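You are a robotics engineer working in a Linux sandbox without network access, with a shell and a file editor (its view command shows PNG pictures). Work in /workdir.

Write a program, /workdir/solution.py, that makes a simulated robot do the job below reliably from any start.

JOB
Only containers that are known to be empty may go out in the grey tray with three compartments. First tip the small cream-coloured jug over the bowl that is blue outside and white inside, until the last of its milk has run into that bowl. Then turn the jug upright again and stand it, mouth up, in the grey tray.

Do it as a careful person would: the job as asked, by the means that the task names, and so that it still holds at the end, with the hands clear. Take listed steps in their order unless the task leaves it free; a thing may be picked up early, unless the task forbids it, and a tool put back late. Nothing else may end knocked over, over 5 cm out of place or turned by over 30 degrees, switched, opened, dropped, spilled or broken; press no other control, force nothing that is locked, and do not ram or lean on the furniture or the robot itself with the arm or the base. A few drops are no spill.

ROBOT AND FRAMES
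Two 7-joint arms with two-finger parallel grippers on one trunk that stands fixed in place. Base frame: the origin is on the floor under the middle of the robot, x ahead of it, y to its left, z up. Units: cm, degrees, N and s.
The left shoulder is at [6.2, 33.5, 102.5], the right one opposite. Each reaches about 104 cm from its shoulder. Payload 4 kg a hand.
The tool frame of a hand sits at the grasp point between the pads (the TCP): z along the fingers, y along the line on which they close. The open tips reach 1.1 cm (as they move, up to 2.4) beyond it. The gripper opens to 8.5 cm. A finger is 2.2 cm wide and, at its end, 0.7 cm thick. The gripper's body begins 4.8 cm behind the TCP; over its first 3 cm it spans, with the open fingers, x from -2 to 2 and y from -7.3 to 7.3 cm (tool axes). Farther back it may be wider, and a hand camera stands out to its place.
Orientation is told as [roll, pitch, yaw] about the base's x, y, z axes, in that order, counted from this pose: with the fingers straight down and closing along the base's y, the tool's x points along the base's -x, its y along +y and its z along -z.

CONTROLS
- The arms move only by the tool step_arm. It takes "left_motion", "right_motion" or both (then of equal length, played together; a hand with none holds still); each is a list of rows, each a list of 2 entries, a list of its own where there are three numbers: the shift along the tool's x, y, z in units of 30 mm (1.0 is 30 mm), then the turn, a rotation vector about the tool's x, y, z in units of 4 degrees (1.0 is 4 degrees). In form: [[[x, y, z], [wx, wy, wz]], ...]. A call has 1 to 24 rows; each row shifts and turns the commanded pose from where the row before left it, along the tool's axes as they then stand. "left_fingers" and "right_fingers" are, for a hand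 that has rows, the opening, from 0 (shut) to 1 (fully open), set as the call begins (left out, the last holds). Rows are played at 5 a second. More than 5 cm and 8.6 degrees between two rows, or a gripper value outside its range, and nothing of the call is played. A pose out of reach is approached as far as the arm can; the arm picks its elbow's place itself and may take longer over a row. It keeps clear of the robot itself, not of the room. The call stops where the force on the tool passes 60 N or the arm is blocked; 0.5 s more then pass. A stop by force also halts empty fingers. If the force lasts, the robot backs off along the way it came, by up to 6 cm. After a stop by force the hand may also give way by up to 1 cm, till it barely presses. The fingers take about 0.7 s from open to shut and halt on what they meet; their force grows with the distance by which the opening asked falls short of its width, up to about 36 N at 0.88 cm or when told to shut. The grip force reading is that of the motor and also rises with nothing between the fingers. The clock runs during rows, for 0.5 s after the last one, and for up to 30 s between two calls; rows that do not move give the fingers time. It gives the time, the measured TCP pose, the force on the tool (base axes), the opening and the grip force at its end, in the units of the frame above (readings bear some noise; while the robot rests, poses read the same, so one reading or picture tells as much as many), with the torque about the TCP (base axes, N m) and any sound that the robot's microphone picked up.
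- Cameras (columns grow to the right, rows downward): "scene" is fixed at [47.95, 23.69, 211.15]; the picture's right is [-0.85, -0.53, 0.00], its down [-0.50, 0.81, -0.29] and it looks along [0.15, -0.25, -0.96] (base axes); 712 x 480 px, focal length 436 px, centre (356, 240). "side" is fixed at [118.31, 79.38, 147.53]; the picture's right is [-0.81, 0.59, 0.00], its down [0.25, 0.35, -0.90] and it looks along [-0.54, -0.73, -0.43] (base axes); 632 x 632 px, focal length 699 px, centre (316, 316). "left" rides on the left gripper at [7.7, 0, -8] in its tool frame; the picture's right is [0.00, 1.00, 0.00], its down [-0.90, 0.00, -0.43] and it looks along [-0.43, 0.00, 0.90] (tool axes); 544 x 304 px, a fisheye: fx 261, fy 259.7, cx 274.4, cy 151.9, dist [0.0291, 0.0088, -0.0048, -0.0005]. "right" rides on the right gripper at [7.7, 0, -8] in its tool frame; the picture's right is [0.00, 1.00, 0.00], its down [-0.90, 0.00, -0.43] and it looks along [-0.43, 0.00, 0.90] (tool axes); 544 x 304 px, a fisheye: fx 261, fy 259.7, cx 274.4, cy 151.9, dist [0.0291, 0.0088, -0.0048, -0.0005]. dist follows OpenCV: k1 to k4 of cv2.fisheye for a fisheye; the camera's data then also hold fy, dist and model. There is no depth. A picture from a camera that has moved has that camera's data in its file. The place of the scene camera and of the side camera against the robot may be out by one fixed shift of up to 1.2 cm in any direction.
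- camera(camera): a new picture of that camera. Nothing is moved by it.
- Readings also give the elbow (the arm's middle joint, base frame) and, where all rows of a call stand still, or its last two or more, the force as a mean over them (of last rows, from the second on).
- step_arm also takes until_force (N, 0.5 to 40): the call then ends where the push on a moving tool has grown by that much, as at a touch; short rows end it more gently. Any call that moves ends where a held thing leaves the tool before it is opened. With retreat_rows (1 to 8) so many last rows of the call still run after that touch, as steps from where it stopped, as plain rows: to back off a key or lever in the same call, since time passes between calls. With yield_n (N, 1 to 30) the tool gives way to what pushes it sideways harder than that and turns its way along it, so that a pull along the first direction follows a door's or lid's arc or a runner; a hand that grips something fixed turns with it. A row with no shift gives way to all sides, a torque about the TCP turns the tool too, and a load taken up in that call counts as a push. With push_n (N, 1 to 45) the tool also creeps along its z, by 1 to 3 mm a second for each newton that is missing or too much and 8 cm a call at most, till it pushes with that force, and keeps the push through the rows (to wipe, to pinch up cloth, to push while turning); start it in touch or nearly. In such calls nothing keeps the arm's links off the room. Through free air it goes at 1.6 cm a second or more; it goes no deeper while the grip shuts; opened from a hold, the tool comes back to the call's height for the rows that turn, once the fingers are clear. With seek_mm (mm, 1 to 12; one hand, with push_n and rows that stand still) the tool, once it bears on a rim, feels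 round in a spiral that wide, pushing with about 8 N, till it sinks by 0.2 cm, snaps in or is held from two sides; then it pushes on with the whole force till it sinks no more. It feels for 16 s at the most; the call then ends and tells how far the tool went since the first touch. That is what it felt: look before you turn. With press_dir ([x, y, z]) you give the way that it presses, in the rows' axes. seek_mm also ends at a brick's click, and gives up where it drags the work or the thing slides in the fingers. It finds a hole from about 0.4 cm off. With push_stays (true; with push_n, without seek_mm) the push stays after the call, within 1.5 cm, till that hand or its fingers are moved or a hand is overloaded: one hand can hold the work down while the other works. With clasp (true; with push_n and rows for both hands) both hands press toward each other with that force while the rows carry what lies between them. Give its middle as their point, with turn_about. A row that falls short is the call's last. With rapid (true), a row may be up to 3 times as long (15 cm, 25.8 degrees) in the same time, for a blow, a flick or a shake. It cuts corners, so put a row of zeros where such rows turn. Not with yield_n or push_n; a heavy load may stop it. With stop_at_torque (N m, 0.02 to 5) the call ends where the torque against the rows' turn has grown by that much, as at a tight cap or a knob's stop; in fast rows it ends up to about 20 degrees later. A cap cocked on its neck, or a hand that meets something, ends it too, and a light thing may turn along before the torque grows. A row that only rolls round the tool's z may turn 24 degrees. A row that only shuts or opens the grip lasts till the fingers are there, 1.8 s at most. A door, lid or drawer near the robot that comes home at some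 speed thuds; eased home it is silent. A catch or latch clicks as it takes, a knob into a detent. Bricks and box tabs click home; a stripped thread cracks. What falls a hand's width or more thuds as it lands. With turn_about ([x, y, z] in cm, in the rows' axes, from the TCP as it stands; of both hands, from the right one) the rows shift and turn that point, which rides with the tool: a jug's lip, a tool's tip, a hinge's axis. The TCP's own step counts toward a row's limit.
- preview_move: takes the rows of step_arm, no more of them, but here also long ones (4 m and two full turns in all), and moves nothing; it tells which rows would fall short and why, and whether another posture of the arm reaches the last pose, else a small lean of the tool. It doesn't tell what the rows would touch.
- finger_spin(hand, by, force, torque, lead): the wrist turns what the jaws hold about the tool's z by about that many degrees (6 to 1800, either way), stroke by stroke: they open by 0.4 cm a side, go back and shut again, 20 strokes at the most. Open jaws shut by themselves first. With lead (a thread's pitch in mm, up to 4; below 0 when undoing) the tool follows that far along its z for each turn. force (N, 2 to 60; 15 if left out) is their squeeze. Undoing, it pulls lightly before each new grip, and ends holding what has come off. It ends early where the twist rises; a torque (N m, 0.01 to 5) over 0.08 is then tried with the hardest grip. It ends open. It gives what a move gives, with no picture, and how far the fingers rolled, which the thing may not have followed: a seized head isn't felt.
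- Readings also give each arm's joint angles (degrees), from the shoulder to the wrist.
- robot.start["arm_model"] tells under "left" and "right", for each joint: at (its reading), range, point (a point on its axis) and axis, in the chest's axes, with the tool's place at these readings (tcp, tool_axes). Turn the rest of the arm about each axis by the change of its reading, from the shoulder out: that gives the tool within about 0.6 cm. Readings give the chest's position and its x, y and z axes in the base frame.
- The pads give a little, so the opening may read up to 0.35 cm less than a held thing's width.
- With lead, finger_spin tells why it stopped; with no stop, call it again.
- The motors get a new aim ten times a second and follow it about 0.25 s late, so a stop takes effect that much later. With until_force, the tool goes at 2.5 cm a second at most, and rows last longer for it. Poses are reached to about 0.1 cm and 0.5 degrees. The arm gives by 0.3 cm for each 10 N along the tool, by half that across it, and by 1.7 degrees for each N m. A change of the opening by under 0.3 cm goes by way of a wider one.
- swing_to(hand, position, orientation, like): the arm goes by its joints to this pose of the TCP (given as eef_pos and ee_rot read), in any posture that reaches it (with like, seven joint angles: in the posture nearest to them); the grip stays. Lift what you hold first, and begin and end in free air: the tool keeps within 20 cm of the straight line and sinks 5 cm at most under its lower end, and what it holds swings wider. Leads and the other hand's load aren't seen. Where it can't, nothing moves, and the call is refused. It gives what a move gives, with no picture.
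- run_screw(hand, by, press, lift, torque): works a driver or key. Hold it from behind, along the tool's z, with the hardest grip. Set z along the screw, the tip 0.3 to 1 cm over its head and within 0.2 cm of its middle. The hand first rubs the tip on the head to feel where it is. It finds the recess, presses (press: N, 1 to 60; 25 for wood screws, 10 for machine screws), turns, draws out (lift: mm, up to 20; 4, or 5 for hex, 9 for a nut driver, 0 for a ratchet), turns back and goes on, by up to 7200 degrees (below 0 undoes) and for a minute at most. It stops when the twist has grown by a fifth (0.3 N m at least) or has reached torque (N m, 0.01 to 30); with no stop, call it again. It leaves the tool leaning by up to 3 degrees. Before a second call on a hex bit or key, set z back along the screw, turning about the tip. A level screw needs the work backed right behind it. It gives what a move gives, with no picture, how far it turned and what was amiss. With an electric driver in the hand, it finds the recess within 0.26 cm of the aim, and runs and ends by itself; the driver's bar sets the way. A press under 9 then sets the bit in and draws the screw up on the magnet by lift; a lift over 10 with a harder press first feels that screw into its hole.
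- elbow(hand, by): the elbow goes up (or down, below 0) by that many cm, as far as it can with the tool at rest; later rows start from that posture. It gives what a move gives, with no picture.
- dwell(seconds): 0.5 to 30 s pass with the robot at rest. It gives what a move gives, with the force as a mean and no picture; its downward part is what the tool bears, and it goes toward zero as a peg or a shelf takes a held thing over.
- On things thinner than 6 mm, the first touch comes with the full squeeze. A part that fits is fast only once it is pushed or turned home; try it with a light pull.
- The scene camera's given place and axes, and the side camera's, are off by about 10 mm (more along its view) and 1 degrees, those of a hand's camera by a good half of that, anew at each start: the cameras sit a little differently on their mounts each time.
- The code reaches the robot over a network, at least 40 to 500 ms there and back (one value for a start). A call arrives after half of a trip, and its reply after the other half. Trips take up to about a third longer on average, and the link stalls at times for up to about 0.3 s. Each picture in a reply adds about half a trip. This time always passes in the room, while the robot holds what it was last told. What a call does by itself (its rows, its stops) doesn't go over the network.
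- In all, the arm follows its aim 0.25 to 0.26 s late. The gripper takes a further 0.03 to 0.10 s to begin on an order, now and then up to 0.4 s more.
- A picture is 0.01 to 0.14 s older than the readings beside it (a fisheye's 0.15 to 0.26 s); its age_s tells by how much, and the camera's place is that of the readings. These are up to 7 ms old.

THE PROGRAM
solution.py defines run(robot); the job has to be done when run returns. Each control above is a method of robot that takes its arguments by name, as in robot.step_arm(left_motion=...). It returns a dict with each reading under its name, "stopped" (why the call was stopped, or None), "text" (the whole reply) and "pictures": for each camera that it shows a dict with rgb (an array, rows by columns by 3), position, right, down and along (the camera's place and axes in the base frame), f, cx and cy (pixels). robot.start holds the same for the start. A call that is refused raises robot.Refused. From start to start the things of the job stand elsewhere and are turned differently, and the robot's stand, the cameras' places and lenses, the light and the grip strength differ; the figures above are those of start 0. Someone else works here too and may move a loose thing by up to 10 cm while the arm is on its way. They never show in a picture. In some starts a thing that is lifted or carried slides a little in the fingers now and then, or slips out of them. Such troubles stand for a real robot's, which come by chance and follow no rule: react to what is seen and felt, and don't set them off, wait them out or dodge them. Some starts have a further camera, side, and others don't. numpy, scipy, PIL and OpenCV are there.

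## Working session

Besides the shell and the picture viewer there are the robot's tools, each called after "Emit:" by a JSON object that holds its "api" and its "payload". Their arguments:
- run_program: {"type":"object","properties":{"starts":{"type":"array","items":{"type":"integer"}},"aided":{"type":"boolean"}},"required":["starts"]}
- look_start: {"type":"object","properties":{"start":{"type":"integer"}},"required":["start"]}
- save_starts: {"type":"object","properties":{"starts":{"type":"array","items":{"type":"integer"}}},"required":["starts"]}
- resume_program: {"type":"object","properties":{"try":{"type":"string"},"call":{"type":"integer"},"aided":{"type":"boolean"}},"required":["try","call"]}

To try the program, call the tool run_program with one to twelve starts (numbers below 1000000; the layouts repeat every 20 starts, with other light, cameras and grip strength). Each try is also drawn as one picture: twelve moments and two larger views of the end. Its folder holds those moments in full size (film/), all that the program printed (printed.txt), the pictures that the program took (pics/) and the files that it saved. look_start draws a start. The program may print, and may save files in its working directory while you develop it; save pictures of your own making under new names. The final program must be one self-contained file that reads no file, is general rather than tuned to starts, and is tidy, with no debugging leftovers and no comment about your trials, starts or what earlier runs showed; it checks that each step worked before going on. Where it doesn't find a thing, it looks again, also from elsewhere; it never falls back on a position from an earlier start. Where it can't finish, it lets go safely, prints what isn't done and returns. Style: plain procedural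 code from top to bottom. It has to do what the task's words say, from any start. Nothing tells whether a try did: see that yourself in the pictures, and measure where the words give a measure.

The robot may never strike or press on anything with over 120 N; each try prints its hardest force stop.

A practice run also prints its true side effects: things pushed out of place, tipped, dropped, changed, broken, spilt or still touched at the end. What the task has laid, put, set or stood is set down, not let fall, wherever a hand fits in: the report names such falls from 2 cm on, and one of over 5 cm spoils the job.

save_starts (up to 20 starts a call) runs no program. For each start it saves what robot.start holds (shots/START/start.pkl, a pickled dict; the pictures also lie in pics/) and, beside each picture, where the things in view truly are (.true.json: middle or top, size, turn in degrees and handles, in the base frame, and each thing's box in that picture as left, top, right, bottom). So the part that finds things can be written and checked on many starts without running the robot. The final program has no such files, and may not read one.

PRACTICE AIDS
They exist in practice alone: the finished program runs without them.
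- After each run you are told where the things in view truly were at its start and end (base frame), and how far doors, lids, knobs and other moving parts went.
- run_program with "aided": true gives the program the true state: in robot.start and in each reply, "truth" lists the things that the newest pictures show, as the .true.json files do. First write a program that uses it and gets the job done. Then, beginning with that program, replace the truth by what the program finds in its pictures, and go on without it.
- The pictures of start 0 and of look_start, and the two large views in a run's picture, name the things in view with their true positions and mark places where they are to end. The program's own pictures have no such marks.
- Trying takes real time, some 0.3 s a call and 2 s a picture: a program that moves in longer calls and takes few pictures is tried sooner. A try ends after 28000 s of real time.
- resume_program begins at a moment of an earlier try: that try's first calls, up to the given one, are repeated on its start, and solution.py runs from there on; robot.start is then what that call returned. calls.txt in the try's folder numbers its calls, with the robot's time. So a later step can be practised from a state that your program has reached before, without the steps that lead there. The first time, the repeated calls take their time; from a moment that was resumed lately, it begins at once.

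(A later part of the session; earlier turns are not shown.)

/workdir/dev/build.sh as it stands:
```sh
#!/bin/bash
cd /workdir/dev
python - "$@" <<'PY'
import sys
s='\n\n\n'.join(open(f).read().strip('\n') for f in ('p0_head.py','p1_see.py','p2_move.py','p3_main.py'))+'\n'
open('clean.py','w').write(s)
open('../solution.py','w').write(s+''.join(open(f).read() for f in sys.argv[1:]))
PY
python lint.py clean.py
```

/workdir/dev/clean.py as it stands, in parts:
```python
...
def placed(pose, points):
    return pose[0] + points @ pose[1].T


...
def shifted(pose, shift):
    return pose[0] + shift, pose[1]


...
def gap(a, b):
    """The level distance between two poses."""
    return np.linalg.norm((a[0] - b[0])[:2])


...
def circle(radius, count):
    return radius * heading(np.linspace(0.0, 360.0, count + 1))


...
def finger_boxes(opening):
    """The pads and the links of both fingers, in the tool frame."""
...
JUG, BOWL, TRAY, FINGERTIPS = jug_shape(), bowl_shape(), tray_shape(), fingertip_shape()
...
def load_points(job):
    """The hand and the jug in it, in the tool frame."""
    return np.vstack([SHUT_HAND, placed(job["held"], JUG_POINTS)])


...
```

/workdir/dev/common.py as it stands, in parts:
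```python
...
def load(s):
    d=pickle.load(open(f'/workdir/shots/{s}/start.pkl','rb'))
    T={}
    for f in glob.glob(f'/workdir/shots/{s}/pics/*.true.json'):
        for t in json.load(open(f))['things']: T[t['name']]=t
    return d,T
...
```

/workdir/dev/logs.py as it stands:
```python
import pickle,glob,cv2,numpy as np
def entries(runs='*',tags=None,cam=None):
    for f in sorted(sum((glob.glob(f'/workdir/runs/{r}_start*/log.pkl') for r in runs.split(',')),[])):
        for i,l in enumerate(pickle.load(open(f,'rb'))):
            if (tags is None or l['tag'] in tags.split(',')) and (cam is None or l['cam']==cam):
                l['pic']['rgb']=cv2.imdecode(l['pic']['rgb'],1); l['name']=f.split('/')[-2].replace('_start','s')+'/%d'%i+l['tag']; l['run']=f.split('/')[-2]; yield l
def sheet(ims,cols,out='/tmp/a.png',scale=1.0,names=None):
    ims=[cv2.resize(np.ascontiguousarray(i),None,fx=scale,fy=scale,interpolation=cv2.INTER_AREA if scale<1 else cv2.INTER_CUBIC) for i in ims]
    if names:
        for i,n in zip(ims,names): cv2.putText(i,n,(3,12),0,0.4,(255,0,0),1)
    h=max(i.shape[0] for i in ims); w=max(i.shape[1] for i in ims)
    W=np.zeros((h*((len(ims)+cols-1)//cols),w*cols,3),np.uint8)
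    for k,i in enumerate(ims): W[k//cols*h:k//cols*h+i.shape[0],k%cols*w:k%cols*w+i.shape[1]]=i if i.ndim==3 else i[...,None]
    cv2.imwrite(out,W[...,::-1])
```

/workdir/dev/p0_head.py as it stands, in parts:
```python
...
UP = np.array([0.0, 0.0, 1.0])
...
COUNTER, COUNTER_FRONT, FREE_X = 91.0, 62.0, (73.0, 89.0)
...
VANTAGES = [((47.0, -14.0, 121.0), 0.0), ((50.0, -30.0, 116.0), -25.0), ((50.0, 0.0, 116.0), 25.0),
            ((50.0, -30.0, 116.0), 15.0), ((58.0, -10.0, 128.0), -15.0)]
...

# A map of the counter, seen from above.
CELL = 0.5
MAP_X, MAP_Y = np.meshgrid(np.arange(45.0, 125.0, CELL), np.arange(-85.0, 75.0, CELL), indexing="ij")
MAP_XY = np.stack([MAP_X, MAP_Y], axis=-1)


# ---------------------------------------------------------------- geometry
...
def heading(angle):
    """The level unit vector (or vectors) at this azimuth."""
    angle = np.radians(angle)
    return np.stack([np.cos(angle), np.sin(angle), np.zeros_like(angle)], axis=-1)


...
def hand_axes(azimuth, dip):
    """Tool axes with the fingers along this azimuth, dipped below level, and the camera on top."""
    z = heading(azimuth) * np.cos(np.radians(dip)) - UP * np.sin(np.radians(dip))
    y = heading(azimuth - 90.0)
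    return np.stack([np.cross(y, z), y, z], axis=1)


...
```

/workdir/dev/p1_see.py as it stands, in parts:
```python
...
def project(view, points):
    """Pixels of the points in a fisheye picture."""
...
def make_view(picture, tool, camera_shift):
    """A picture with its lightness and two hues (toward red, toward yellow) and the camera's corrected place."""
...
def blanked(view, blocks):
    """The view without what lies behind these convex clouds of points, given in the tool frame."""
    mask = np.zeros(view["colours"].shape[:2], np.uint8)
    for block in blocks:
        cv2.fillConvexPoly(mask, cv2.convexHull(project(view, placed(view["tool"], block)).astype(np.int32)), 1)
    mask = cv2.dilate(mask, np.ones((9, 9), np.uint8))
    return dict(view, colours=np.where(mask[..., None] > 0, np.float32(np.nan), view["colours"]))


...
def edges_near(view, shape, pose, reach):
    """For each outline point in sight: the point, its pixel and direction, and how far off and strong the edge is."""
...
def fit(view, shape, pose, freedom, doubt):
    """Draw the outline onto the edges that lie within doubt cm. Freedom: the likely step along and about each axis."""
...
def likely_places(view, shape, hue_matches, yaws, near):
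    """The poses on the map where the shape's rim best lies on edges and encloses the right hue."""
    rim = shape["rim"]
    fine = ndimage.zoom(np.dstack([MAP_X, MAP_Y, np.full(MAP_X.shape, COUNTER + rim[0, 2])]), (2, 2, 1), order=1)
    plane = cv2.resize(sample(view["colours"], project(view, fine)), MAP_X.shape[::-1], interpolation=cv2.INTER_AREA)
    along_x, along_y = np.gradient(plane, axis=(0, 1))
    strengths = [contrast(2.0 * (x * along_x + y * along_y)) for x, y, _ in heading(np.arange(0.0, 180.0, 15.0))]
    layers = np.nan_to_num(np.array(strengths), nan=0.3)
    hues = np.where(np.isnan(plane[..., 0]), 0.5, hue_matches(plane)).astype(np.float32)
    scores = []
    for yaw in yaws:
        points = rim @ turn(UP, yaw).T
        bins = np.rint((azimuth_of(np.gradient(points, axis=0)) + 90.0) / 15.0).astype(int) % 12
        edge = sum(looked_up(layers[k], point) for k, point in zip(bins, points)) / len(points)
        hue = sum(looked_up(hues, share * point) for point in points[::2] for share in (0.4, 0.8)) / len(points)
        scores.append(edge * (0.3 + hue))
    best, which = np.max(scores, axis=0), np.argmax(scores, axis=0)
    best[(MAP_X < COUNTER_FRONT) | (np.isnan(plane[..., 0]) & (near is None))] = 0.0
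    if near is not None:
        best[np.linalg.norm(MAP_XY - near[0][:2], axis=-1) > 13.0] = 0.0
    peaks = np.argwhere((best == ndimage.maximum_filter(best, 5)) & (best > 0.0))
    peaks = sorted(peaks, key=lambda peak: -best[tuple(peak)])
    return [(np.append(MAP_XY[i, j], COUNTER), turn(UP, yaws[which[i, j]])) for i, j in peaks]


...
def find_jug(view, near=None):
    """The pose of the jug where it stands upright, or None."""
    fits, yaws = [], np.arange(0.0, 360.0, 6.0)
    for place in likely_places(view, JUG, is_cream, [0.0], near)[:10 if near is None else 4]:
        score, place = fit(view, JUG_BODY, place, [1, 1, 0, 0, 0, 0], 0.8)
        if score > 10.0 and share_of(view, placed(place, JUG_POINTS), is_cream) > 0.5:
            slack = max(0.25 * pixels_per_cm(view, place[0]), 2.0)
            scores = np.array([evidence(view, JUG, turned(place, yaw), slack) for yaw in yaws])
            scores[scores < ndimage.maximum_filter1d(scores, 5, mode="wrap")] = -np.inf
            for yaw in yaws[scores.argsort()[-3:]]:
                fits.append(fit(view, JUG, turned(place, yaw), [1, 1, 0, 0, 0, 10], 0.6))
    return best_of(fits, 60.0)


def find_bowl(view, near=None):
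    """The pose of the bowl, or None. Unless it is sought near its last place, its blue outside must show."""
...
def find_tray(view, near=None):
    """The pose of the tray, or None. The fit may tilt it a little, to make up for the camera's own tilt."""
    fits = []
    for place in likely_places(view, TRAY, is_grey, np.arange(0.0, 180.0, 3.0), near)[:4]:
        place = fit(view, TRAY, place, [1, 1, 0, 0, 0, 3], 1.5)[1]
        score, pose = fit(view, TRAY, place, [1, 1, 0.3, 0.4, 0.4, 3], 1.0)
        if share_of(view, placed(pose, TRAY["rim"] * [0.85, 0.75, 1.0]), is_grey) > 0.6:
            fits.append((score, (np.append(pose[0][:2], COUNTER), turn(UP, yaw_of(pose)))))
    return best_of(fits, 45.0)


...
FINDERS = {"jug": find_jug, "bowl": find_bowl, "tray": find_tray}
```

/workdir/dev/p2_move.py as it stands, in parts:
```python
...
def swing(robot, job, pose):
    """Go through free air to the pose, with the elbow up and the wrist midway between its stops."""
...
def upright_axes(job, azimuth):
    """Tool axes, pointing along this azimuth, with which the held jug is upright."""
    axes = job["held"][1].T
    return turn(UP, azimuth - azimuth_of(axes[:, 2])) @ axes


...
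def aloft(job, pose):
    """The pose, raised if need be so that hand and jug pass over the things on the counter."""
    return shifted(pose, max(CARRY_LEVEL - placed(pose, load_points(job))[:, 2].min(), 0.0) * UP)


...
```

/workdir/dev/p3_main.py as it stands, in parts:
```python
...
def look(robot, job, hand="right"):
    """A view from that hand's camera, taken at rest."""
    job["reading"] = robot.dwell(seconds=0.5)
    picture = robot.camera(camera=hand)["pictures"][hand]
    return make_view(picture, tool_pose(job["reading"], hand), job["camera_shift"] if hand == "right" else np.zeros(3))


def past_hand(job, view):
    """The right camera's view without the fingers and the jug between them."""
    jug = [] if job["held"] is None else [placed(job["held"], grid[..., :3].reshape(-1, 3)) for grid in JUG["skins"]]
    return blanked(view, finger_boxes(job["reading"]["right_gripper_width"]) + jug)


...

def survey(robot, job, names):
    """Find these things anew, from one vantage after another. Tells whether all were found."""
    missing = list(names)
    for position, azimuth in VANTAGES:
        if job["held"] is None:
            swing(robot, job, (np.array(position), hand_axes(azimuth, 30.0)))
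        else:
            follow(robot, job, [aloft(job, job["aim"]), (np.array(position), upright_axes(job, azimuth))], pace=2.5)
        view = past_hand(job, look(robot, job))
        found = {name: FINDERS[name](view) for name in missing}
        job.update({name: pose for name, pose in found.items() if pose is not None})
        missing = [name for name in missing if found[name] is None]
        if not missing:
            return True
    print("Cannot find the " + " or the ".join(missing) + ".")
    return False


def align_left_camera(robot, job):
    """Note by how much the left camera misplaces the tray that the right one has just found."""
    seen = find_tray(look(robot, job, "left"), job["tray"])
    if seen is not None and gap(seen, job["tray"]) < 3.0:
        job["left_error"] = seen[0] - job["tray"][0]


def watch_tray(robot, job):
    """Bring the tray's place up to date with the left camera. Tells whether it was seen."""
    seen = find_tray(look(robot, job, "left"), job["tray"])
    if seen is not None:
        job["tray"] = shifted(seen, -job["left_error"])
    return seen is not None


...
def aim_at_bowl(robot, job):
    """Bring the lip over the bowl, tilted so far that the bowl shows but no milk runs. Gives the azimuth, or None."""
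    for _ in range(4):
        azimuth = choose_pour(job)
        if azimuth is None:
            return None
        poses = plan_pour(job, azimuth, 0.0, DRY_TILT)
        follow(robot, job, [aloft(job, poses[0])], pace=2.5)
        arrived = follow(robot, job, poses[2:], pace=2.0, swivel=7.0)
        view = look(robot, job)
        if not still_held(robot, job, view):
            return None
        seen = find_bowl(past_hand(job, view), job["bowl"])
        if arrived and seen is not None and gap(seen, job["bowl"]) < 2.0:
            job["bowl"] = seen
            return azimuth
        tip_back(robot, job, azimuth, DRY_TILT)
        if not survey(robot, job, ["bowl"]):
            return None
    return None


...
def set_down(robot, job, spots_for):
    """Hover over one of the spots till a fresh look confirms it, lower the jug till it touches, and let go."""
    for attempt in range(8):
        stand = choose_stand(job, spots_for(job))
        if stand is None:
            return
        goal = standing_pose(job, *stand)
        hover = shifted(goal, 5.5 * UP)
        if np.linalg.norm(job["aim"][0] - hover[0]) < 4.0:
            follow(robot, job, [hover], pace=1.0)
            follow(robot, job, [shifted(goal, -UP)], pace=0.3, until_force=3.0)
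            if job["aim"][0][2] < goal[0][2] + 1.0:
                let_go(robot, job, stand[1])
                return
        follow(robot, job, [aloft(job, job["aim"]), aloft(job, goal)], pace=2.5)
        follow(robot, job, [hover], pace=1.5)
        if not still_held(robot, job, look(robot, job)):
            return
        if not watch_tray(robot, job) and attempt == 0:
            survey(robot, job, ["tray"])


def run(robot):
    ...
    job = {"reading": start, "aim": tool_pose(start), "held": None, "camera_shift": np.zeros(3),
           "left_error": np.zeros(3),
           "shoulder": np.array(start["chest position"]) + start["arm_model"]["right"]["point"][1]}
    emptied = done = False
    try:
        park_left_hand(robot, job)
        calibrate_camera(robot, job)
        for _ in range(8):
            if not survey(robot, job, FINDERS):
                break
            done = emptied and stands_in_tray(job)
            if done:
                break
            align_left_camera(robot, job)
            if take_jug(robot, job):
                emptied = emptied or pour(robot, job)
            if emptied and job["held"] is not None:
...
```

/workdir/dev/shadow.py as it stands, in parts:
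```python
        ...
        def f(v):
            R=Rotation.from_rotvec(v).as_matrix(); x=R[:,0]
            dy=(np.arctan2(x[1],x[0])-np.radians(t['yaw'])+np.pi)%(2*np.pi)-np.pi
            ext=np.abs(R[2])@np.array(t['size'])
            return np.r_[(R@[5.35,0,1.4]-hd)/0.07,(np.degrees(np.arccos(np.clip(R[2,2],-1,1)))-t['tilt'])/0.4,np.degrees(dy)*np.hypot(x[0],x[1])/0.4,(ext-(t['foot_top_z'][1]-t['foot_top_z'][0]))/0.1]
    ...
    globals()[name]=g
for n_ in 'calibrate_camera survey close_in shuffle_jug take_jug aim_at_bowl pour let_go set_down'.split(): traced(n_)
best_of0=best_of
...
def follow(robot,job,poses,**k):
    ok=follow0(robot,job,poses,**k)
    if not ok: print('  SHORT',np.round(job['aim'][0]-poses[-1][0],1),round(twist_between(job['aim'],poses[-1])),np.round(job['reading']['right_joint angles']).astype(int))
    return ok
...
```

```bash
cd /workdir/runs; for f in 01[12]_start*/notes.txt; do echo $f $(awk '/^>+ /{t=$2} /find_jug/ && t=="survey"{print $2}' $f | head -8); done; echo; for f in 01[12]_start*/notes.txt; do echo $f $(awk '/^ [0-9]+ (left|right)/{c=$2} /find_tray/ && c=="left"{print $2}' $f | head -12); done; cat 012_start39/notes.txt | cut -c1-150 | tail -50
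```

```text
011_start20/notes.txt 132/74/87 128/61/86
011_start22/notes.txt 91/48/64 83/49/67
011_start31/notes.txt 108/30/75 139/36/87 126/38/86
011_start38/notes.txt 123/94/100 134/97/84 130/75/101
012_start24/notes.txt 116/58/79 127/16/77 122/64/67 96/61/85
012_start25/notes.txt 131/34/81 136/-99/81 89/48/80 95/52/87 88/52/82 89/53/87 89/50/88 85/50/85
012_start30/notes.txt 130/39/81 140/-99/78 110/35/80 108/44/79 107/40/76 109/36/77 109/44/80 103/39/81
012_start32/notes.txt 88/46/60 127/-99/90 107/29/90
012_start36/notes.txt 123/55/75 128/14/65 122/53/73 80/53/62
012_start39/notes.txt 125/55/93 134/-99/83 125/51/85 108/56/81

011_start20/notes.txt 77/44/-99 77/44/-99 69/40/-99
011_start22/notes.txt 81/38/-99 79/56/-99 82/50/-99
011_start31/notes.txt 75/-99/-99 75/-99/-99 75/-99/-99 74/-99/-99 69/46/-99
011_start38/notes.txt 73/46/-99 74/45/-99 74/44/-99 74/46/-99 70/42/-99
012_start24/notes.txt 74/43/-99 74/56/-99 73/43/-99 39/25/-99 70/40/-99
012_start25/notes.txt 75/46/-99 75/44/-99 75/44/-99 74/45/-99 75/44/-99 74/44/-99 74/44/-99 75/45/-99 75/44/-99 75/43/-99 76/44/-99 76/44/-99
012_start30/notes.txt 75/44/-99 77/45/-99 75/51/-99 75/51/-99 76/51/-99 76/45/-99 76/50/-99 76/52/-99 76/51/-99 76/44/-99 76/45/-99 76/51/-99
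012_start32/notes.txt 71/-99/-99 71/41/-99 43/21/-99 51/-99/-99
012_start36/notes.txt 75/-99/-99 76/-99/-99 76/-99/-99 71/-99/-99 61/-99/-99
012_start39/notes.txt 75/43/-99 75/42/-99 74/41/-99 41/24/-99 none
<< close_in True
 13 right t=93 w=6.99 g=31 q=[-29  54 -64  85 -20   7  72] ez=128 fz=-2.60
    find_held_jug 57/25/2 err [ 0.03 -0.12 -0.1 ] [3 0 0]  tilt 0 tcp [ 0.1 -0.5  6.1]
< take_jug True
FAKE bowl [ 2.1 -4.1  0. ]
FAKE tray [-4.7  0.4  0. ]
> pour
>> aim_at_bowl
 14 right t=101 w=6.99 g=32 q=[-54  65 -78 107 -24 -53  20] ez=121 fz=-2.70
    find_held_jug 67/18/-99 err [-0.02 -0.08 -0.14] [1 1 0]  tilt 55 tcp [ 0.1 -0.4  6.1]
    find_bowl 10/-99/-99 err [ 0.13 -0.03] 0
>>> survey
 15 right t=110 w=6.99 g=32 q=[ -60   12 -126  123  -88  -66   68] ez=144 fz=-2.50
    find_bowl 83/4/-99 err [0.48 0.06] 0
<<< survey True
 16 right t=118 w=6.99 g=32 q=[-170  -36 -148  113   19  -49  -86] ez=136 fz=-2.60
    find_held_jug 60/15/9 err [-0.05 -0.06 -0.07] [3 1 0]  tilt 56 tcp [ 0.1 -0.5  6.1]
    find_bowl 14/-6/-99 err [ 0.22 -0.  ] 0
<< aim_at_bowl -19.62967958609093
  weight [0.1, 0.1, -2.6]
 17 right t=130 w=6.99 g=32 q=[-175  -48 -144  117   11  -86 -162] ez=130 fz=-2.20
    find_held_jug 55/27/26 err [-0.17 -0.17 -0.17] [4 0 0]  tilt 133 tcp [ 0.2 -0.4  6.2]
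< pour True
> set_down
 18 right t=149 w=6.99 g=32 q=[-112  -80  -91   48  -50   26  -34] ez=109 fz=-1.80
    find_held_jug 61/25/16 err [-0.05 -0.09 -0.12] [3 0 0]  tilt 4 tcp [ 0.1 -0.5  6. ]
 19 left t=150 w=6.99 g=32 q=[-112  -80  -91   48  -50   26  -34] ez=109 fz=-3.10
    find_tray 41/24/-99 NONE
>> survey
 20 right t=159 w=6.99 g=32 q=[-77 -70 -36 124 -89  60  45] ez=116 fz=-2.50
    find_tray 66/65/-99 err [-0.37 15.6 ] -0
<< survey True
 21 right t=169 w=6.99 g=32 q=[-123  -89  -55   33  -84   43  -36] ez=102 fz=-2.30
    find_held_jug 59/21/-99 err [ 0.04 -0.05 -0.16] [4 0 1]  tilt 4 tcp [ 0.1 -0.4  6.1]
 22 left t=170 w=6.99 g=32 q=[-123  -89  -55   33  -84   43  -36] ez=102 fz=-3.00
    find_tray none NONE
  STOP step_arm stopped in row 21 (right hand): the force on the tool changed by as much as was asked; the commanded
  SHORT [0.1 0.1 1.2] 0 [-122  -94  -56   36  -84   40  -38]
>> let_go
 23 right t=181 w=8.54 g=0 q=[-122  -95  -56   36  -84   39  -39] ez=99 fz=0.00
    find_held_jug 67/-99/23 err [-0.03 -0.1   0.09] [1 0 1]  tilt 0 tcp [ 0.1 -0.2  6.2]
<< let_go None
< set_down None
> survey
 24 right t=194 w=8.54 g=0 q=[-22 -18 -53 112  34  32 -59] ez=142 fz=-0.30
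    find_jug 108/56/81 err [0.12 0.6 ] 6
    find_bowl 91/-99/-99 err [0.32 0.18] 0
    find_tray 80/46/-99 err [-0.32  0.18] 0
< survey True
Done: the milk is in the bowl and the jug stands in the tray.
```

```bash
cd /workdir/dev; cat > t_pre.py <<'E'
from logs import *
L=[l for l in entries('012,011',tags='set_down')]
L=[l for l in L if l['cam']=='left']
print([l['name'] for l in L])
sheet([l['pic']['rgb'] for l in L][:15],3,names=[l['name'] for l in L][:15],scale=0.8)
E
python t_pre.py
```

```text
['011s20/11set_down', '011s22/11set_down', '011s31/17set_down', '011s38/17set_down', '012s24/21set_down', '012s24/26set_down', '012s32/15set_down', '012s32/21set_down', '012s36/18set_down', '012s36/20set_down', '012s39/19set_down', '012s39/22set_down']
```

View /tmp/a.png

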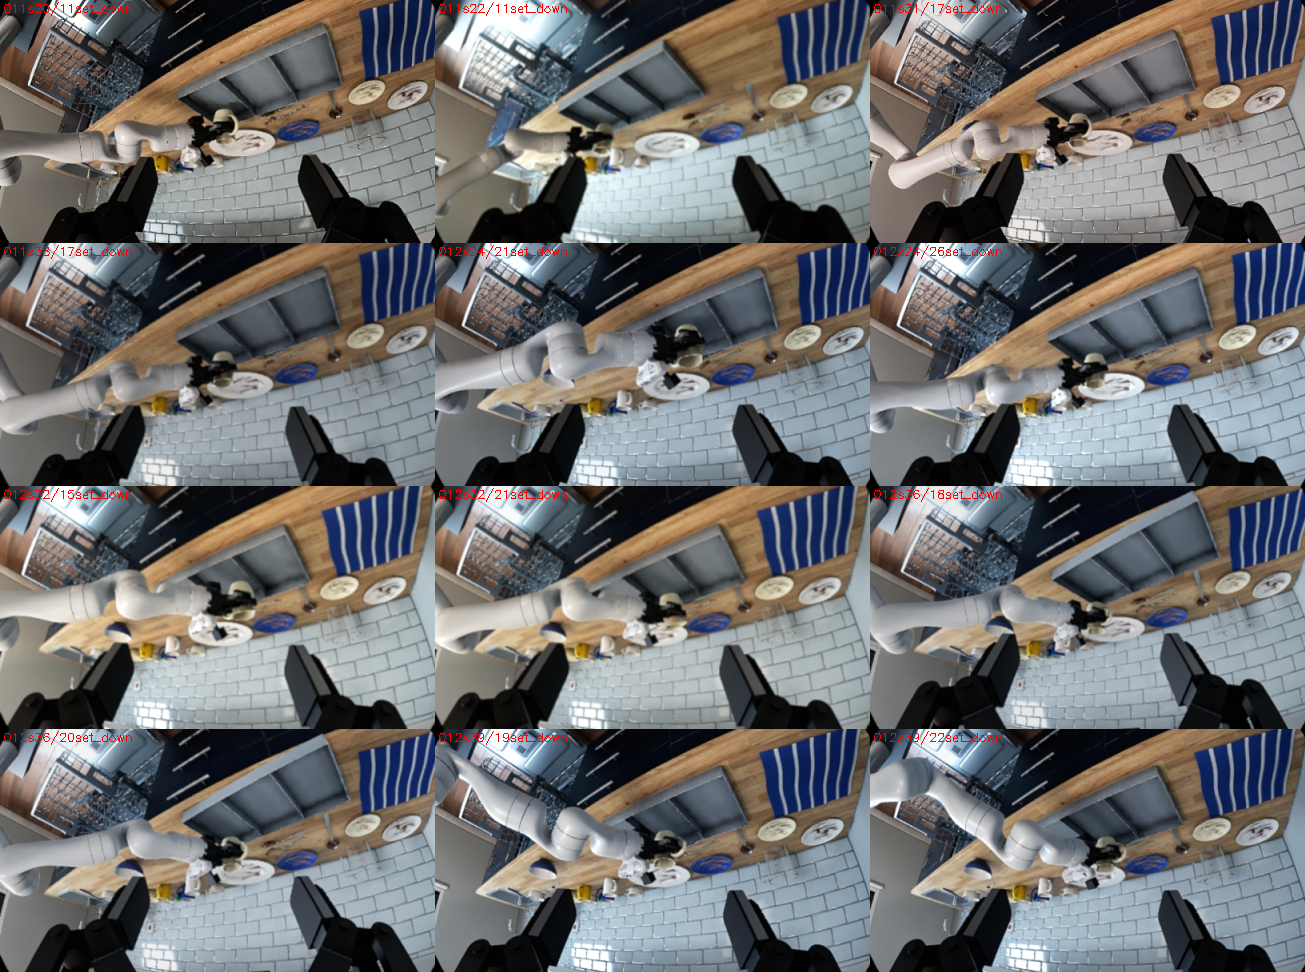

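```bash
cd /workdir/dev; python - <<'E'
import re
s=open('p1_see.py').read()
s=s.replace('''    """The view without what lies behind these convex clouds of points, given in the tool frame."""''','''    """The view without what lies behind these convex clouds of points."""''')
s=s.replace('cv2.convexHull(project(view, placed(view["tool"], block)).astype(np.int32))','cv2.convexHull(project(view, block).astype(np.int32))')
s=s.replace('''    fits, yaws = [], np.arange(0.0, 360.0, 6.0)
    for place in likely_places(view, JUG, is_cream''','''    fits = [] if near is None else [fit(view, JUG, near, [1, 1, 0, 0, 0, 10], 0.6)]
    yaws = np.arange(0.0, 360.0, 6.0)
    for place in likely_places(view, JUG, is_cream''')
open('p1_see.py','w').write(s)
s=open('p3_main.py').read()
s=s.replace('''    return blanked(view, finger_boxes(job["reading"]["right_gripper_width"]) + jug)''','''    blocks = finger_boxes(job["reading"]["right_gripper_width"]) + jug
    return blanked(view, [placed(view["tool"], block) for block in blocks])''')
open('p3_main.py','w').write(s)
E
bash build.sh
cat > t_left.py <<'E'
from logs import *
exec(open('clean.py').read())
np.set_printoptions(precision=2,suppress=True,linewidth=200)
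SC=[0]
b0=best_of
def best_of(fits,least):
    o=sorted(fits,key=lambda f:-f[0]); SC[0]='none' if not o else '%.0f/%.0f'%(o[0][0],max([f[0] for f in o if gap(f[1],o[0][1])>2]+[-99]))
    return b0(fits,0)
prev=None; rng=np.random.default_rng(1); ims=[]
for l in entries('011,012',tags='set_down'):
    if l['cam']=='right': prev=l; continue
    T=l['things']['tray']; v=make_view(l['pic'],l['tool'],np.zeros(3))
    vm=blanked(v,[placed(prev['tool'],load_points(prev))])
    out=[]
    for vv,near in [(v,T),(vm,T)]+[(vm,shifted(T,T[1][:,0]*d)) for d in (10,-10)]:
        p=find_tray(vv,near); out.append('%s %.1f'%(SC[0],-1 if p is None else gap(p,T)))
    print(l['name'],' | '.join(out))
E
python t_left.py
cat > t_pre.py <<'E'
from logs import *
exec(open('clean.py').read())
F=[0]
def best_of(fits,least): F[0]=sorted(fits,key=lambda f:-f[0]); return None
ims=[]
seen=set()
for l in entries('011',tags='survey'):
    if l['run'] in seen: continue
    seen.add(l['run'])
    v=make_view(l['pic'],l['tool'],l['shift']); v=blanked(v,[placed(l['tool'],b) for b in finger_boxes(8.5)]); find_jug(v)
    im=cv2.resize(l['pic']['rgb'],None,fx=2,fy=2,interpolation=cv2.INTER_CUBIC); done=[]
    for s,p in F[0]:
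        if any(gap(p,q)<2 for q in done): continue
        done.append(p); pts,px,ac,off,st=edges_near(v,JUG,p,5)
        for a in px: cv2.circle(im,tuple((a*2).astype(int)),0,(0,255,0),-1)
        cv2.putText(im,'%.0f'%s,tuple((px.mean(0)*2+[0,40]).astype(int)),0,0.5,(255,0,0),2); print(l['name'],round(s),p[0].round(),len(px))
    ims.append(im[:400])
sheet(ims,1,scale=0.9)
E
python t_pre.py
```

```text
undefined: [] unused: []
long lines: [] lines 971
011s20/2survey 132 [89. -7. 91.] 261
011s20/2survey 74 [104. -80.  91.] 245
011s20/2survey 68 [ 97. -72.  91.] 259
011s20/2survey 58 [103.  56.  91.] 256
011s22/2survey 91 [93. -8. 91.] 265
011s22/2survey 48 [109.   9.  91.] 255
011s22/2survey 40 [ 95. -52.  91.] 257
011s22/2survey 37 [ 91. -17.  91.] 240
011s22/2survey 36 [102. -43.  91.] 209
011s31/2survey 108 [ 74. -10.  91.] 290
011s31/2survey 30 [ 94. -73.  91.] 252
011s31/2survey 16 [ 71. -11.  91.] 282
011s38/2survey 123 [ 76. -20.  91.] 236
011s38/2survey 94 [110. -80.  91.] 254
011s38/2survey 67 [105. -81.  91.] 245Traceback (most recent call last):
  File "/workdir/dev/t_left.py", line 13, in <module>
    vm=blanked(v,[placed(prev['tool'],load_points(prev))])
                         ~~~~^^^^^^^^
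TypeError: 'NoneType' object is not subscriptable
```

View /tmp/a.png

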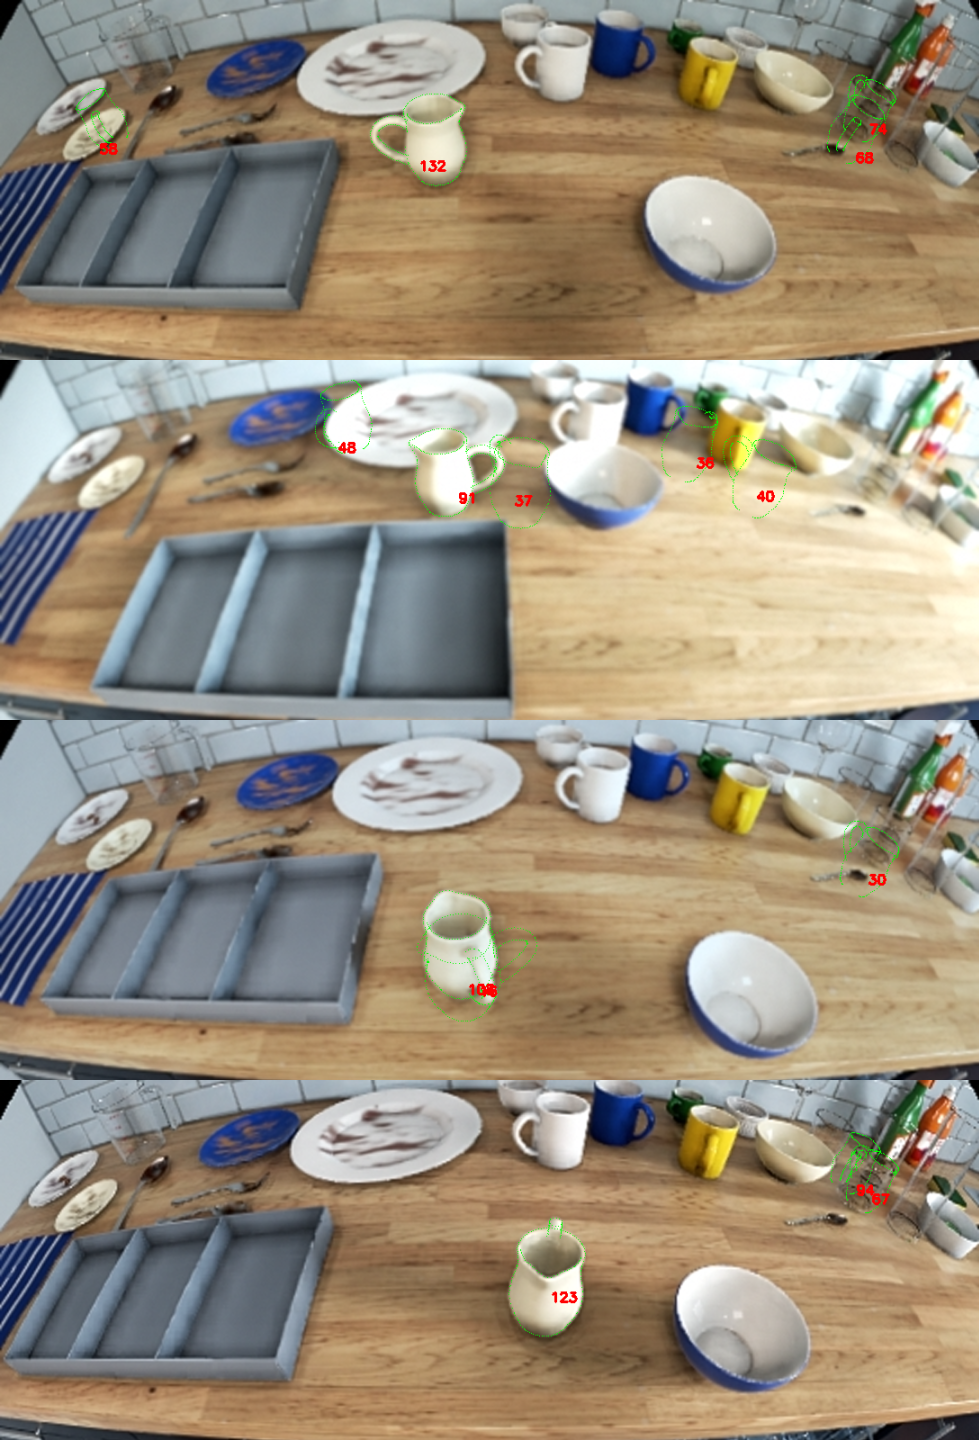

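```bash
cd /workdir/dev; cat common.py | head -30; python - <<'E'
import json,glob,numpy as np
for s in range(20):
    f=glob.glob(f'/workdir/shots/{s}/pics/*scene*.true.json')
    T=json.load(open(f[0])); T=T if isinstance(T,list) else T.get('things',T)
    d={t['name']:t for t in T}
    print(s,[ (n[-4:],np.round(d[n]['centre'][:2]).astype(int).tolist(),round(d[n]['yaw'])) for n in('milk jug','clean cereal bowl','cutlery tray') if n in d])
E
sed -i "s/for l in entries('011,012',tags='set_down'):/for l in entries('011,012'):\n    if l['cam']=='left' and l['tag']!='set_down': continue/" t_left.py; python t_left.py
```

```text
import pickle,json,glob,numpy as np,cv2
def load(s):
    d=pickle.load(open(f'/workdir/shots/{s}/start.pkl','rb'))
    T={}
    for f in glob.glob(f'/workdir/shots/{s}/pics/*.true.json'):
        for t in json.load(open(f))['things']: T[t['name']]=t
    return d,T
def project(p,P):
    d=np.asarray(P,float)-p['position']
    x,y,z=d@p['right'],d@p['down'],d@p['along']
    if p.get('model')=='fisheye':
        r=np.hypot(x,y)+1e-9; th=np.arctan2(r,z); k=p['dist']
        td=th*(1+k[0]*th**2+k[1]*th**4+k[2]*th**6+k[3]*th**8)
        return np.stack([p['cx']+p['f']*td*x/r,p['cy']+p['fy']*td*y/r],-1)
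    return np.stack([p['cx']+p['f']*x/z,p['cy']+p['f']*y/z],-1)
def jug_true(t):
    a=np.radians(t['yaw']); h=np.array([np.cos(a),np.sin(a),0])
    c=np.array(t['centre'])-2.0*h; c[2]=t['foot_top_z'][0]
    return c,h
from scipy.spatial.transform import Rotation as Rot
from PIL import Image
def loadpic(f):
    p=json.load(open(f.replace('.png','.json')))
    for k in ('position','right','down','along','dist'):
        if k in p: p[k]=np.array(p[k])
    p['rgb']=np.array(Image.open(f).convert('RGB')); return p
R0=np.diag([-1.,1,-1])
0 [(' jug', [89, -5], 93), ('bowl', [74, -37], -28), ('tray', [80, 30], -90)]
1 [(' jug', [85, -8], -71), ('bowl', [79, -28], -52), ('tray', [80, 25], -90)]
2 [(' jug', [93, -10], -87), ('bowl', [92, -28], -92), ('tray', [73, 8], 91)]
3 [(' jug', [89, -13], -94), ('bowl', [86, -36], -63), ('tray', [80, 20], -90)]
4 [(' jug', [89, -4], -38), ('bowl', [72, -32], -138), ('tray', [80, 30], -90)]
5 [(' jug', [78, -12], -128), ('bowl', [76, -42], -50), ('tray', [81, 26], 92)]
6 [(' jug', [68, -8], 96), ('bowl', [78, -36], -55), ('tray', [76, 28], 88)]
7 [(' jug', [93, -14], -87), ('bowl', [86, -44], -49), ('tray', [80, 20], -90)]
8 [(' jug', [88, -21], -63), ('bowl', [84, -41], -103), ('tray', [80, 30], -90)]
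9 [(' jug', [74, -12], 87), ('bowl', [79, -39], 84), ('tray', [80, 25], -90)]
10 [(' jug', [78, -11], 149), ('bowl', [93, -39], -83), ('tray', [85, 30], -90)]
11 [(' jug', [73, -11], -155), ('bowl', [69, -40], -89), ('tray', [80, 25], -90)]
12 [(' jug', [91, -11], -79), ('bowl', [80, -47], 19), ('tray', [80, 20], -90)]
13 [(' jug', [87, -8], -34), ('bowl', [80, -45], -178), ('tray', [85, 25], -90)]
14 [(' jug', [75, -25], -108), ('bowl', [76, -53], 112), ('tray', [80, 20], -90)]
15 [(' jug', [74, -9], -52), ('bowl', [87, -38], 126), ('tray', [85, 25], -90)]
16 [(' jug', [81, -8], 147), ('bowl', [81, -38], 122), ('tray', [79, 33], 96)]
17 [(' jug', [70, -10], -90), ('bowl', [70, -30], 109), ('tray', [80, 30], -90)]
18 [(' jug', [78, -20], -11), ('bowl', [71, -39], 106), ('tray', [80, 30], -90)]
19 [(' jug', [82, -12], 110), ('bowl', [73, -47], -73), ('tray', [80, 20], -90)]
011s20/11set_down 69/40 0.9 | 69/40 0.9 | 69/40 0.9 | 69/40 0.9
011s22/11set_down 82/50 0.6 | 82/50 0.6 | 82/50 0.6 | 82/50 0.6
011s31/17set_down 69/46 0.3 | 69/46 0.3 | 69/46 0.3 | 69/46 0.3
011s38/17set_down 70/42 0.5 | 70/42 0.5 | 70/43 0.5 | 70/42 0.5
012s24/21set_down 39/25 1.0 | 39/23 0.8 | 39/23 0.8 | 39/23 0.8
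012s24/26set_down 70/40 0.9 | 61/31 0.9 | 61/39 0.9 | 61/31 0.9
012s32/15set_down 43/21 0.7 | 38/22 0.8 | 38/22 0.8 | 38/22 0.8
012s32/21set_down 51/-99 0.6 | 40/22 0.8 | 40/22 0.8 | 40/22 0.8
012s36/18set_down 71/-99 0.2 | 62/-99 0.4 | 62/-99 0.4 | 62/38 0.4
012s36/20set_down 61/-99 0.6 | 46/-99 0.8 | 46/-99 0.8 | 46/32 0.8
012s39/19set_down 41/24 0.8 | 40/24 0.8 | 40/24 0.8 | 40/24 0.8
012s39/22set_down 46/18 0.5 | 43/22 0.8 | 43/22 0.8 | 43/22 0.8
```

```bash
cd /workdir/dev; python - <<'E'
def sub(f,*pairs):
    s=open(f).read()
    for a,b in pairs:
        assert s.count(a)==1,(f,a,s.count(a))
        s=s.replace(a,b)
    open(f,'w').write(s)
sub('p0_head.py',
 ('''MAP_XY = np.stack([MAP_X, MAP_Y], axis=-1)
''','''MAP_XY = np.stack([MAP_X, MAP_Y], axis=-1)
WORK_AREA = (MAP_X >= COUNTER_FRONT) & (np.hypot(MAP_X, MAP_Y) < 112.0)
'''),
 ('# A map of the counter, seen from above.','# A map of the counter, seen from above, and the part of it that the arm can work on.'))
sub('p1_see.py',
 ('''these convex clouds of points."""''','''these convex clouds of points, given in the tool frame."""'''),
 ('cv2.convexHull(project(view, block).astype(np.int32))','cv2.convexHull(project(view, placed(view["tool"], block)).astype(np.int32))'),
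 ('best[(MAP_X < COUNTER_FRONT) | (np.isnan','best[~WORK_AREA | (np.isnan'),
 ('return best_of(fits, 60.0)','return best_of(fits, 60.0 if near is None else 50.0)'),
 ('return best_of(fits, 45.0)','return best_of(fits, 45.0 if near is None else 30.0)'),
 ('''"""The pose of the jug where it stands upright, or None."""''','''"""The pose of the jug where it stands upright, or None. Given its last pose, it is sought near that."""'''))
sub('p3_main.py',
 ('''    blocks = finger_boxes(job["reading"]["right_gripper_width"]) + jug
    return blanked(view, [placed(view["tool"], block) for block in blocks])''','''    return blanked(view, finger_boxes(job["reading"]["right_gripper_width"]) + jug)'''),
 ('''def survey(robot, job, names):
    """Find these things anew, from one vantage after another. Tells whether all were found."""
    missing = list(names)
    for position, azimuth in VANTAGES:
        if job["held"] is None:
            swing(robot, job, (np.array(position), hand_axes(azimuth, 30.0)))
        else:
            follow(robot, job, [aloft(job, job["aim"]), (np.array(position), upright_axes(job, azimuth))], pace=2.5)
''','''def survey(robot, job):
    """Find jug, bowl and tray anew, from one vantage after another. Tells whether all were found."""
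    missing = list(FINDERS)
    for position, azimuth in VANTAGES:
        swing(robot, job, (np.array(position), hand_axes(azimuth, 30.0)))
'''),
 ('''def align_left_camera(''','''def seek_bowl(robot, job, azimuth):
    """With the jug in the hand, look for the bowl from beside its last place. Tells whether it was found."""
    for aside in (18.0, 28.0, 8.0):
        position = job["bowl"][0] - 12.0 * heading(azimuth) + aside * heading(azimuth + 90.0) + 21.0 * UP
        follow(robot, job, [aloft(job, (position, upright_axes(job, azimuth)))], pace=2.5)
        seen = find_bowl(past_hand(job, look(robot, job)))
        if seen is not None:
            job["bowl"] = seen
            return True
    return False


def align_left_camera('''),
 ('if not survey(robot, job, ["bowl"]):','if not seek_bowl(robot, job, azimuth):'),
 ('if not survey(robot, job, FINDERS):','if not survey(robot, job):'),
 ('''    for attempt in range(8):
        stand = choose_stand''','''    aside = aloft(job, job["aim"])
    for attempt in range(8):
        stand = choose_stand'''),
 ('''            survey(robot, job, ["tray"])
''','''            follow(robot, job, [aloft(job, job["aim"]), aside], pace=2.5)
            watch_tray(robot, job)
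'''))
sub('shadow.py',("calibrate_camera survey close_in","calibrate_camera survey seek_bowl close_in"))
E
bash build.sh shadow.py scen1.py
```

```text
undefined: [] unused: []
long lines: [] lines 982
```

Emit:
{"api": "run_program", "payload": {"starts": [50,45,59,44,42,46], "aided": true}}

```text
start 50: the program ran to its end; ended at 230 s after 111 calls; force stops 0; side effects: none; picture: runs/013_start50/film.png
truly, at the start (base frame, cm): milk jug middle [78.1, -11.2, 96.0], turned 150.0 degrees; clean cereal bowl middle [92.9, -39.1, 94.4], turned -83.0 degrees; cutlery tray middle [85.0, 30.0, 93.2], turned -90.0 degrees
truly, at the end (base frame, cm): milk jug middle [87.8, 15.2, 96.4], turned 98.0 degrees; clean cereal bowl middle [92.9, -39.1, 94.4], turned -83.0 degrees; cutlery tray middle [85.0, 30.0, 93.2], turned -90.0 degrees
truly, parts that move: left rack release button slides from 0 (shut) to 3 (open) mm: -0 at the start, -0 to -0 on the way, -0 at the end; cutlery drawer slides from 0 (shut) to 420 (open) mm: 0 at the start, 0 to 0 on the way, 0 at the end; left folding tine row turns from 0 (shut) to 68 (open) degrees: 0 at the start, 0 to 0 on the way, 0 at the end; bowl drawer slides from 0 (shut) to 420 (open) mm: 0 at the start, 0 to 0 on the way, 0 at the end
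Done: the milk is in the bowl and the jug stands in the tray.

start 45: the program ran to its end; ended at 312 s after 140 calls; force stops 0; side effects: none; picture: runs/013_start45/film.png
truly, at the start (base frame, cm): milk jug middle [78.2, -11.8, 96.0], turned -128.0 degrees; clean cereal bowl middle [76.1, -42.0, 94.4], turned -50.0 degrees; cutlery tray middle [81.1, 25.8, 93.0], turned 92.0 degrees
truly, at the end (base frame, cm): milk jug middle [86.2, 9.0, 96.3], turned -80.0 degrees; clean cereal bowl middle [76.1, -42.0, 94.4], turned -50.0 degrees; cutlery tray middle [81.1, 25.8, 93.0], turned 92.0 degrees
truly, parts that move: left rack release button slides from 0 (shut) to 3 (open) mm: -0 at the start, -0 to -0 on the way, -0 at the end; cutlery drawer slides from 0 (shut) to 420 (open) mm: 0 at the start, 0 to 0 on the way, 0 at the end; left folding tine row turns from 0 (shut) to 68 (open) degrees: 0 at the start, 0 to 0 on the way, 0 at the end; bowl drawer slides from 0 (shut) to 420 (open) mm: 0 at the start, 0 to 0 on the way, 0 at the end
Done: the milk is in the bowl and the jug stands in the tray.

start 59: the program ran to its end; ended at 187 s after 92 calls; force stops 0; side effects: none; picture: runs/013_start59/film.png
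truly, at the start (base frame, cm): milk jug middle [81.7, -12.4, 96.0], turned 110.0 degrees; clean cereal bowl middle [72.9, -47.3, 94.4], turned -73.0 degrees; cutlery tray middle [80.0, 20.0, 93.2], turned -90.0 degrees
truly, at the end (base frame, cm): milk jug middle [81.8, 20.5, 96.5], turned 107.0 degrees; clean cereal bowl middle [72.9, -47.3, 94.4], turned -73.0 degrees; cutlery tray middle [80.0, 20.0, 93.2], turned -90.0 degrees
truly, parts that move: cutlery drawer slides from 0 (shut) to 420 (open) mm: 0 at the start, 0 to 0 on the way, 0 at the end; left rack release button slides from 0 (shut) to 3 (open) mm: -0 at the start, -0 to -0 on the way, -0 at the end; left folding tine row turns from 0 (shut) to 68 (open) degrees: 0 at the start, 0 to 0 on the way, 0 at the end; top kitchen unit drawer slides from 0 (shut) to 573 (open) mm: 0 at the start, 0 to 0 on the way, 0 at the end
Done: the milk is in the bowl and the jug stands in the tray.

start 44: the program ran to its end; ended at 291 s after 126 calls; force stops 0; side effects: none; picture: runs/013_start44/film.png
truly, at the start (base frame, cm): milk jug middle [89.0, -4.1, 96.0], turned -38.0 degrees; clean cereal bowl middle [72.4, -31.6, 94.4], turned -138.0 degrees; cutlery tray middle [80.0, 30.0, 93.2], turned -90.0 degrees
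truly, at the end (base frame, cm): milk jug middle [89.4, -10.3, 96.0], turned -8.0 degrees; clean cereal bowl middle [72.4, -31.6, 94.4], turned -138.0 degrees; cutlery tray middle [80.0, 30.0, 93.2], turned -90.0 degrees; used mug middle [108.0, -23.0, 95.7], turned 110.0 degrees; used mug middle [115.0, -36.0, 95.7], turned -140.0 degrees; used mug middle [107.0, -48.0, 95.7], turned 160.0 degrees; used pizza plate middle [115.0, 3.0, 92.2], turned -90.0 degrees; used teacup middle [124.0, -21.0, 94.1], turned -120.0 degrees
truly, parts that move: cutlery drawer slides from 0 (shut) to 420 (open) mm: 0 at the start, 0 to 0 on the way, 0 at the end
Not done: the jug is neither emptied into the bowl nor standing in the tray.

start 42: the program ran to its end; ended at 157 s after 74 calls; force stops 0; side effects: none; picture: runs/013_start42/film.png
truly, at the start (base frame, cm): milk jug middle [93.4, -9.6, 96.0], turned -87.0 degrees; clean cereal bowl middle [91.7, -27.9, 94.4], turned -92.0 degrees; cutlery tray middle [73.4, 7.6, 93.0], turned 91.0 degrees
truly, at the end (base frame, cm): milk jug middle [73.9, 6.9, 96.3], turned -61.0 degrees; clean cereal bowl middle [91.7, -27.9, 94.4], turned -92.0 degrees; cutlery tray middle [73.4, 7.6, 93.0], turned 91.0 degrees
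truly, parts that move: cutlery drawer slides from 0 (shut) to 420 (open) mm: 0 at the start, 0 to 0 on the way, 0 at the end; bowl drawer slides from 0 (shut) to 420 (open) mm: 0 at the start, 0 to 0 on the way, 0 at the end
Done: the milk is in the bowl and the jug stands in the tray.

start 46: the program ran to its end; ended at 215 s after 90 calls; force stops 0; side effects: none; picture: runs/013_start46/film.png
truly, at the start (base frame, cm): milk jug middle [67.7, -7.9, 96.0], turned 96.0 degrees; clean cereal bowl middle [78.4, -35.9, 94.4], turned -55.0 degrees; cutlery tray middle [76.2, 28.5, 93.0], turned 88.0 degrees
truly, at the end (base frame, cm): milk jug middle [76.9, 14.3, 96.3], turned 105.0 degrees; clean cereal bowl middle [78.4, -35.9, 94.4], turned -55.0 degrees; cutlery tray middle [76.2, 28.5, 93.0], turned 88.0 degrees
truly, parts that move: left rack release button slides from 0 (shut) to 3 (open) mm: -0 at the start, -0 to -0 on the way, -0 at the end; cutlery drawer slides from 0 (shut) to 420 (open) mm: 0 at the start, 0 to 0 on the way, 0 at the end; bowl drawer slides from 0 (shut) to 420 (open) mm: 0 at the start, 0 to 0 on the way, 0 at the end
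Done: the milk is in the bowl and the jug stands in the tray.
```

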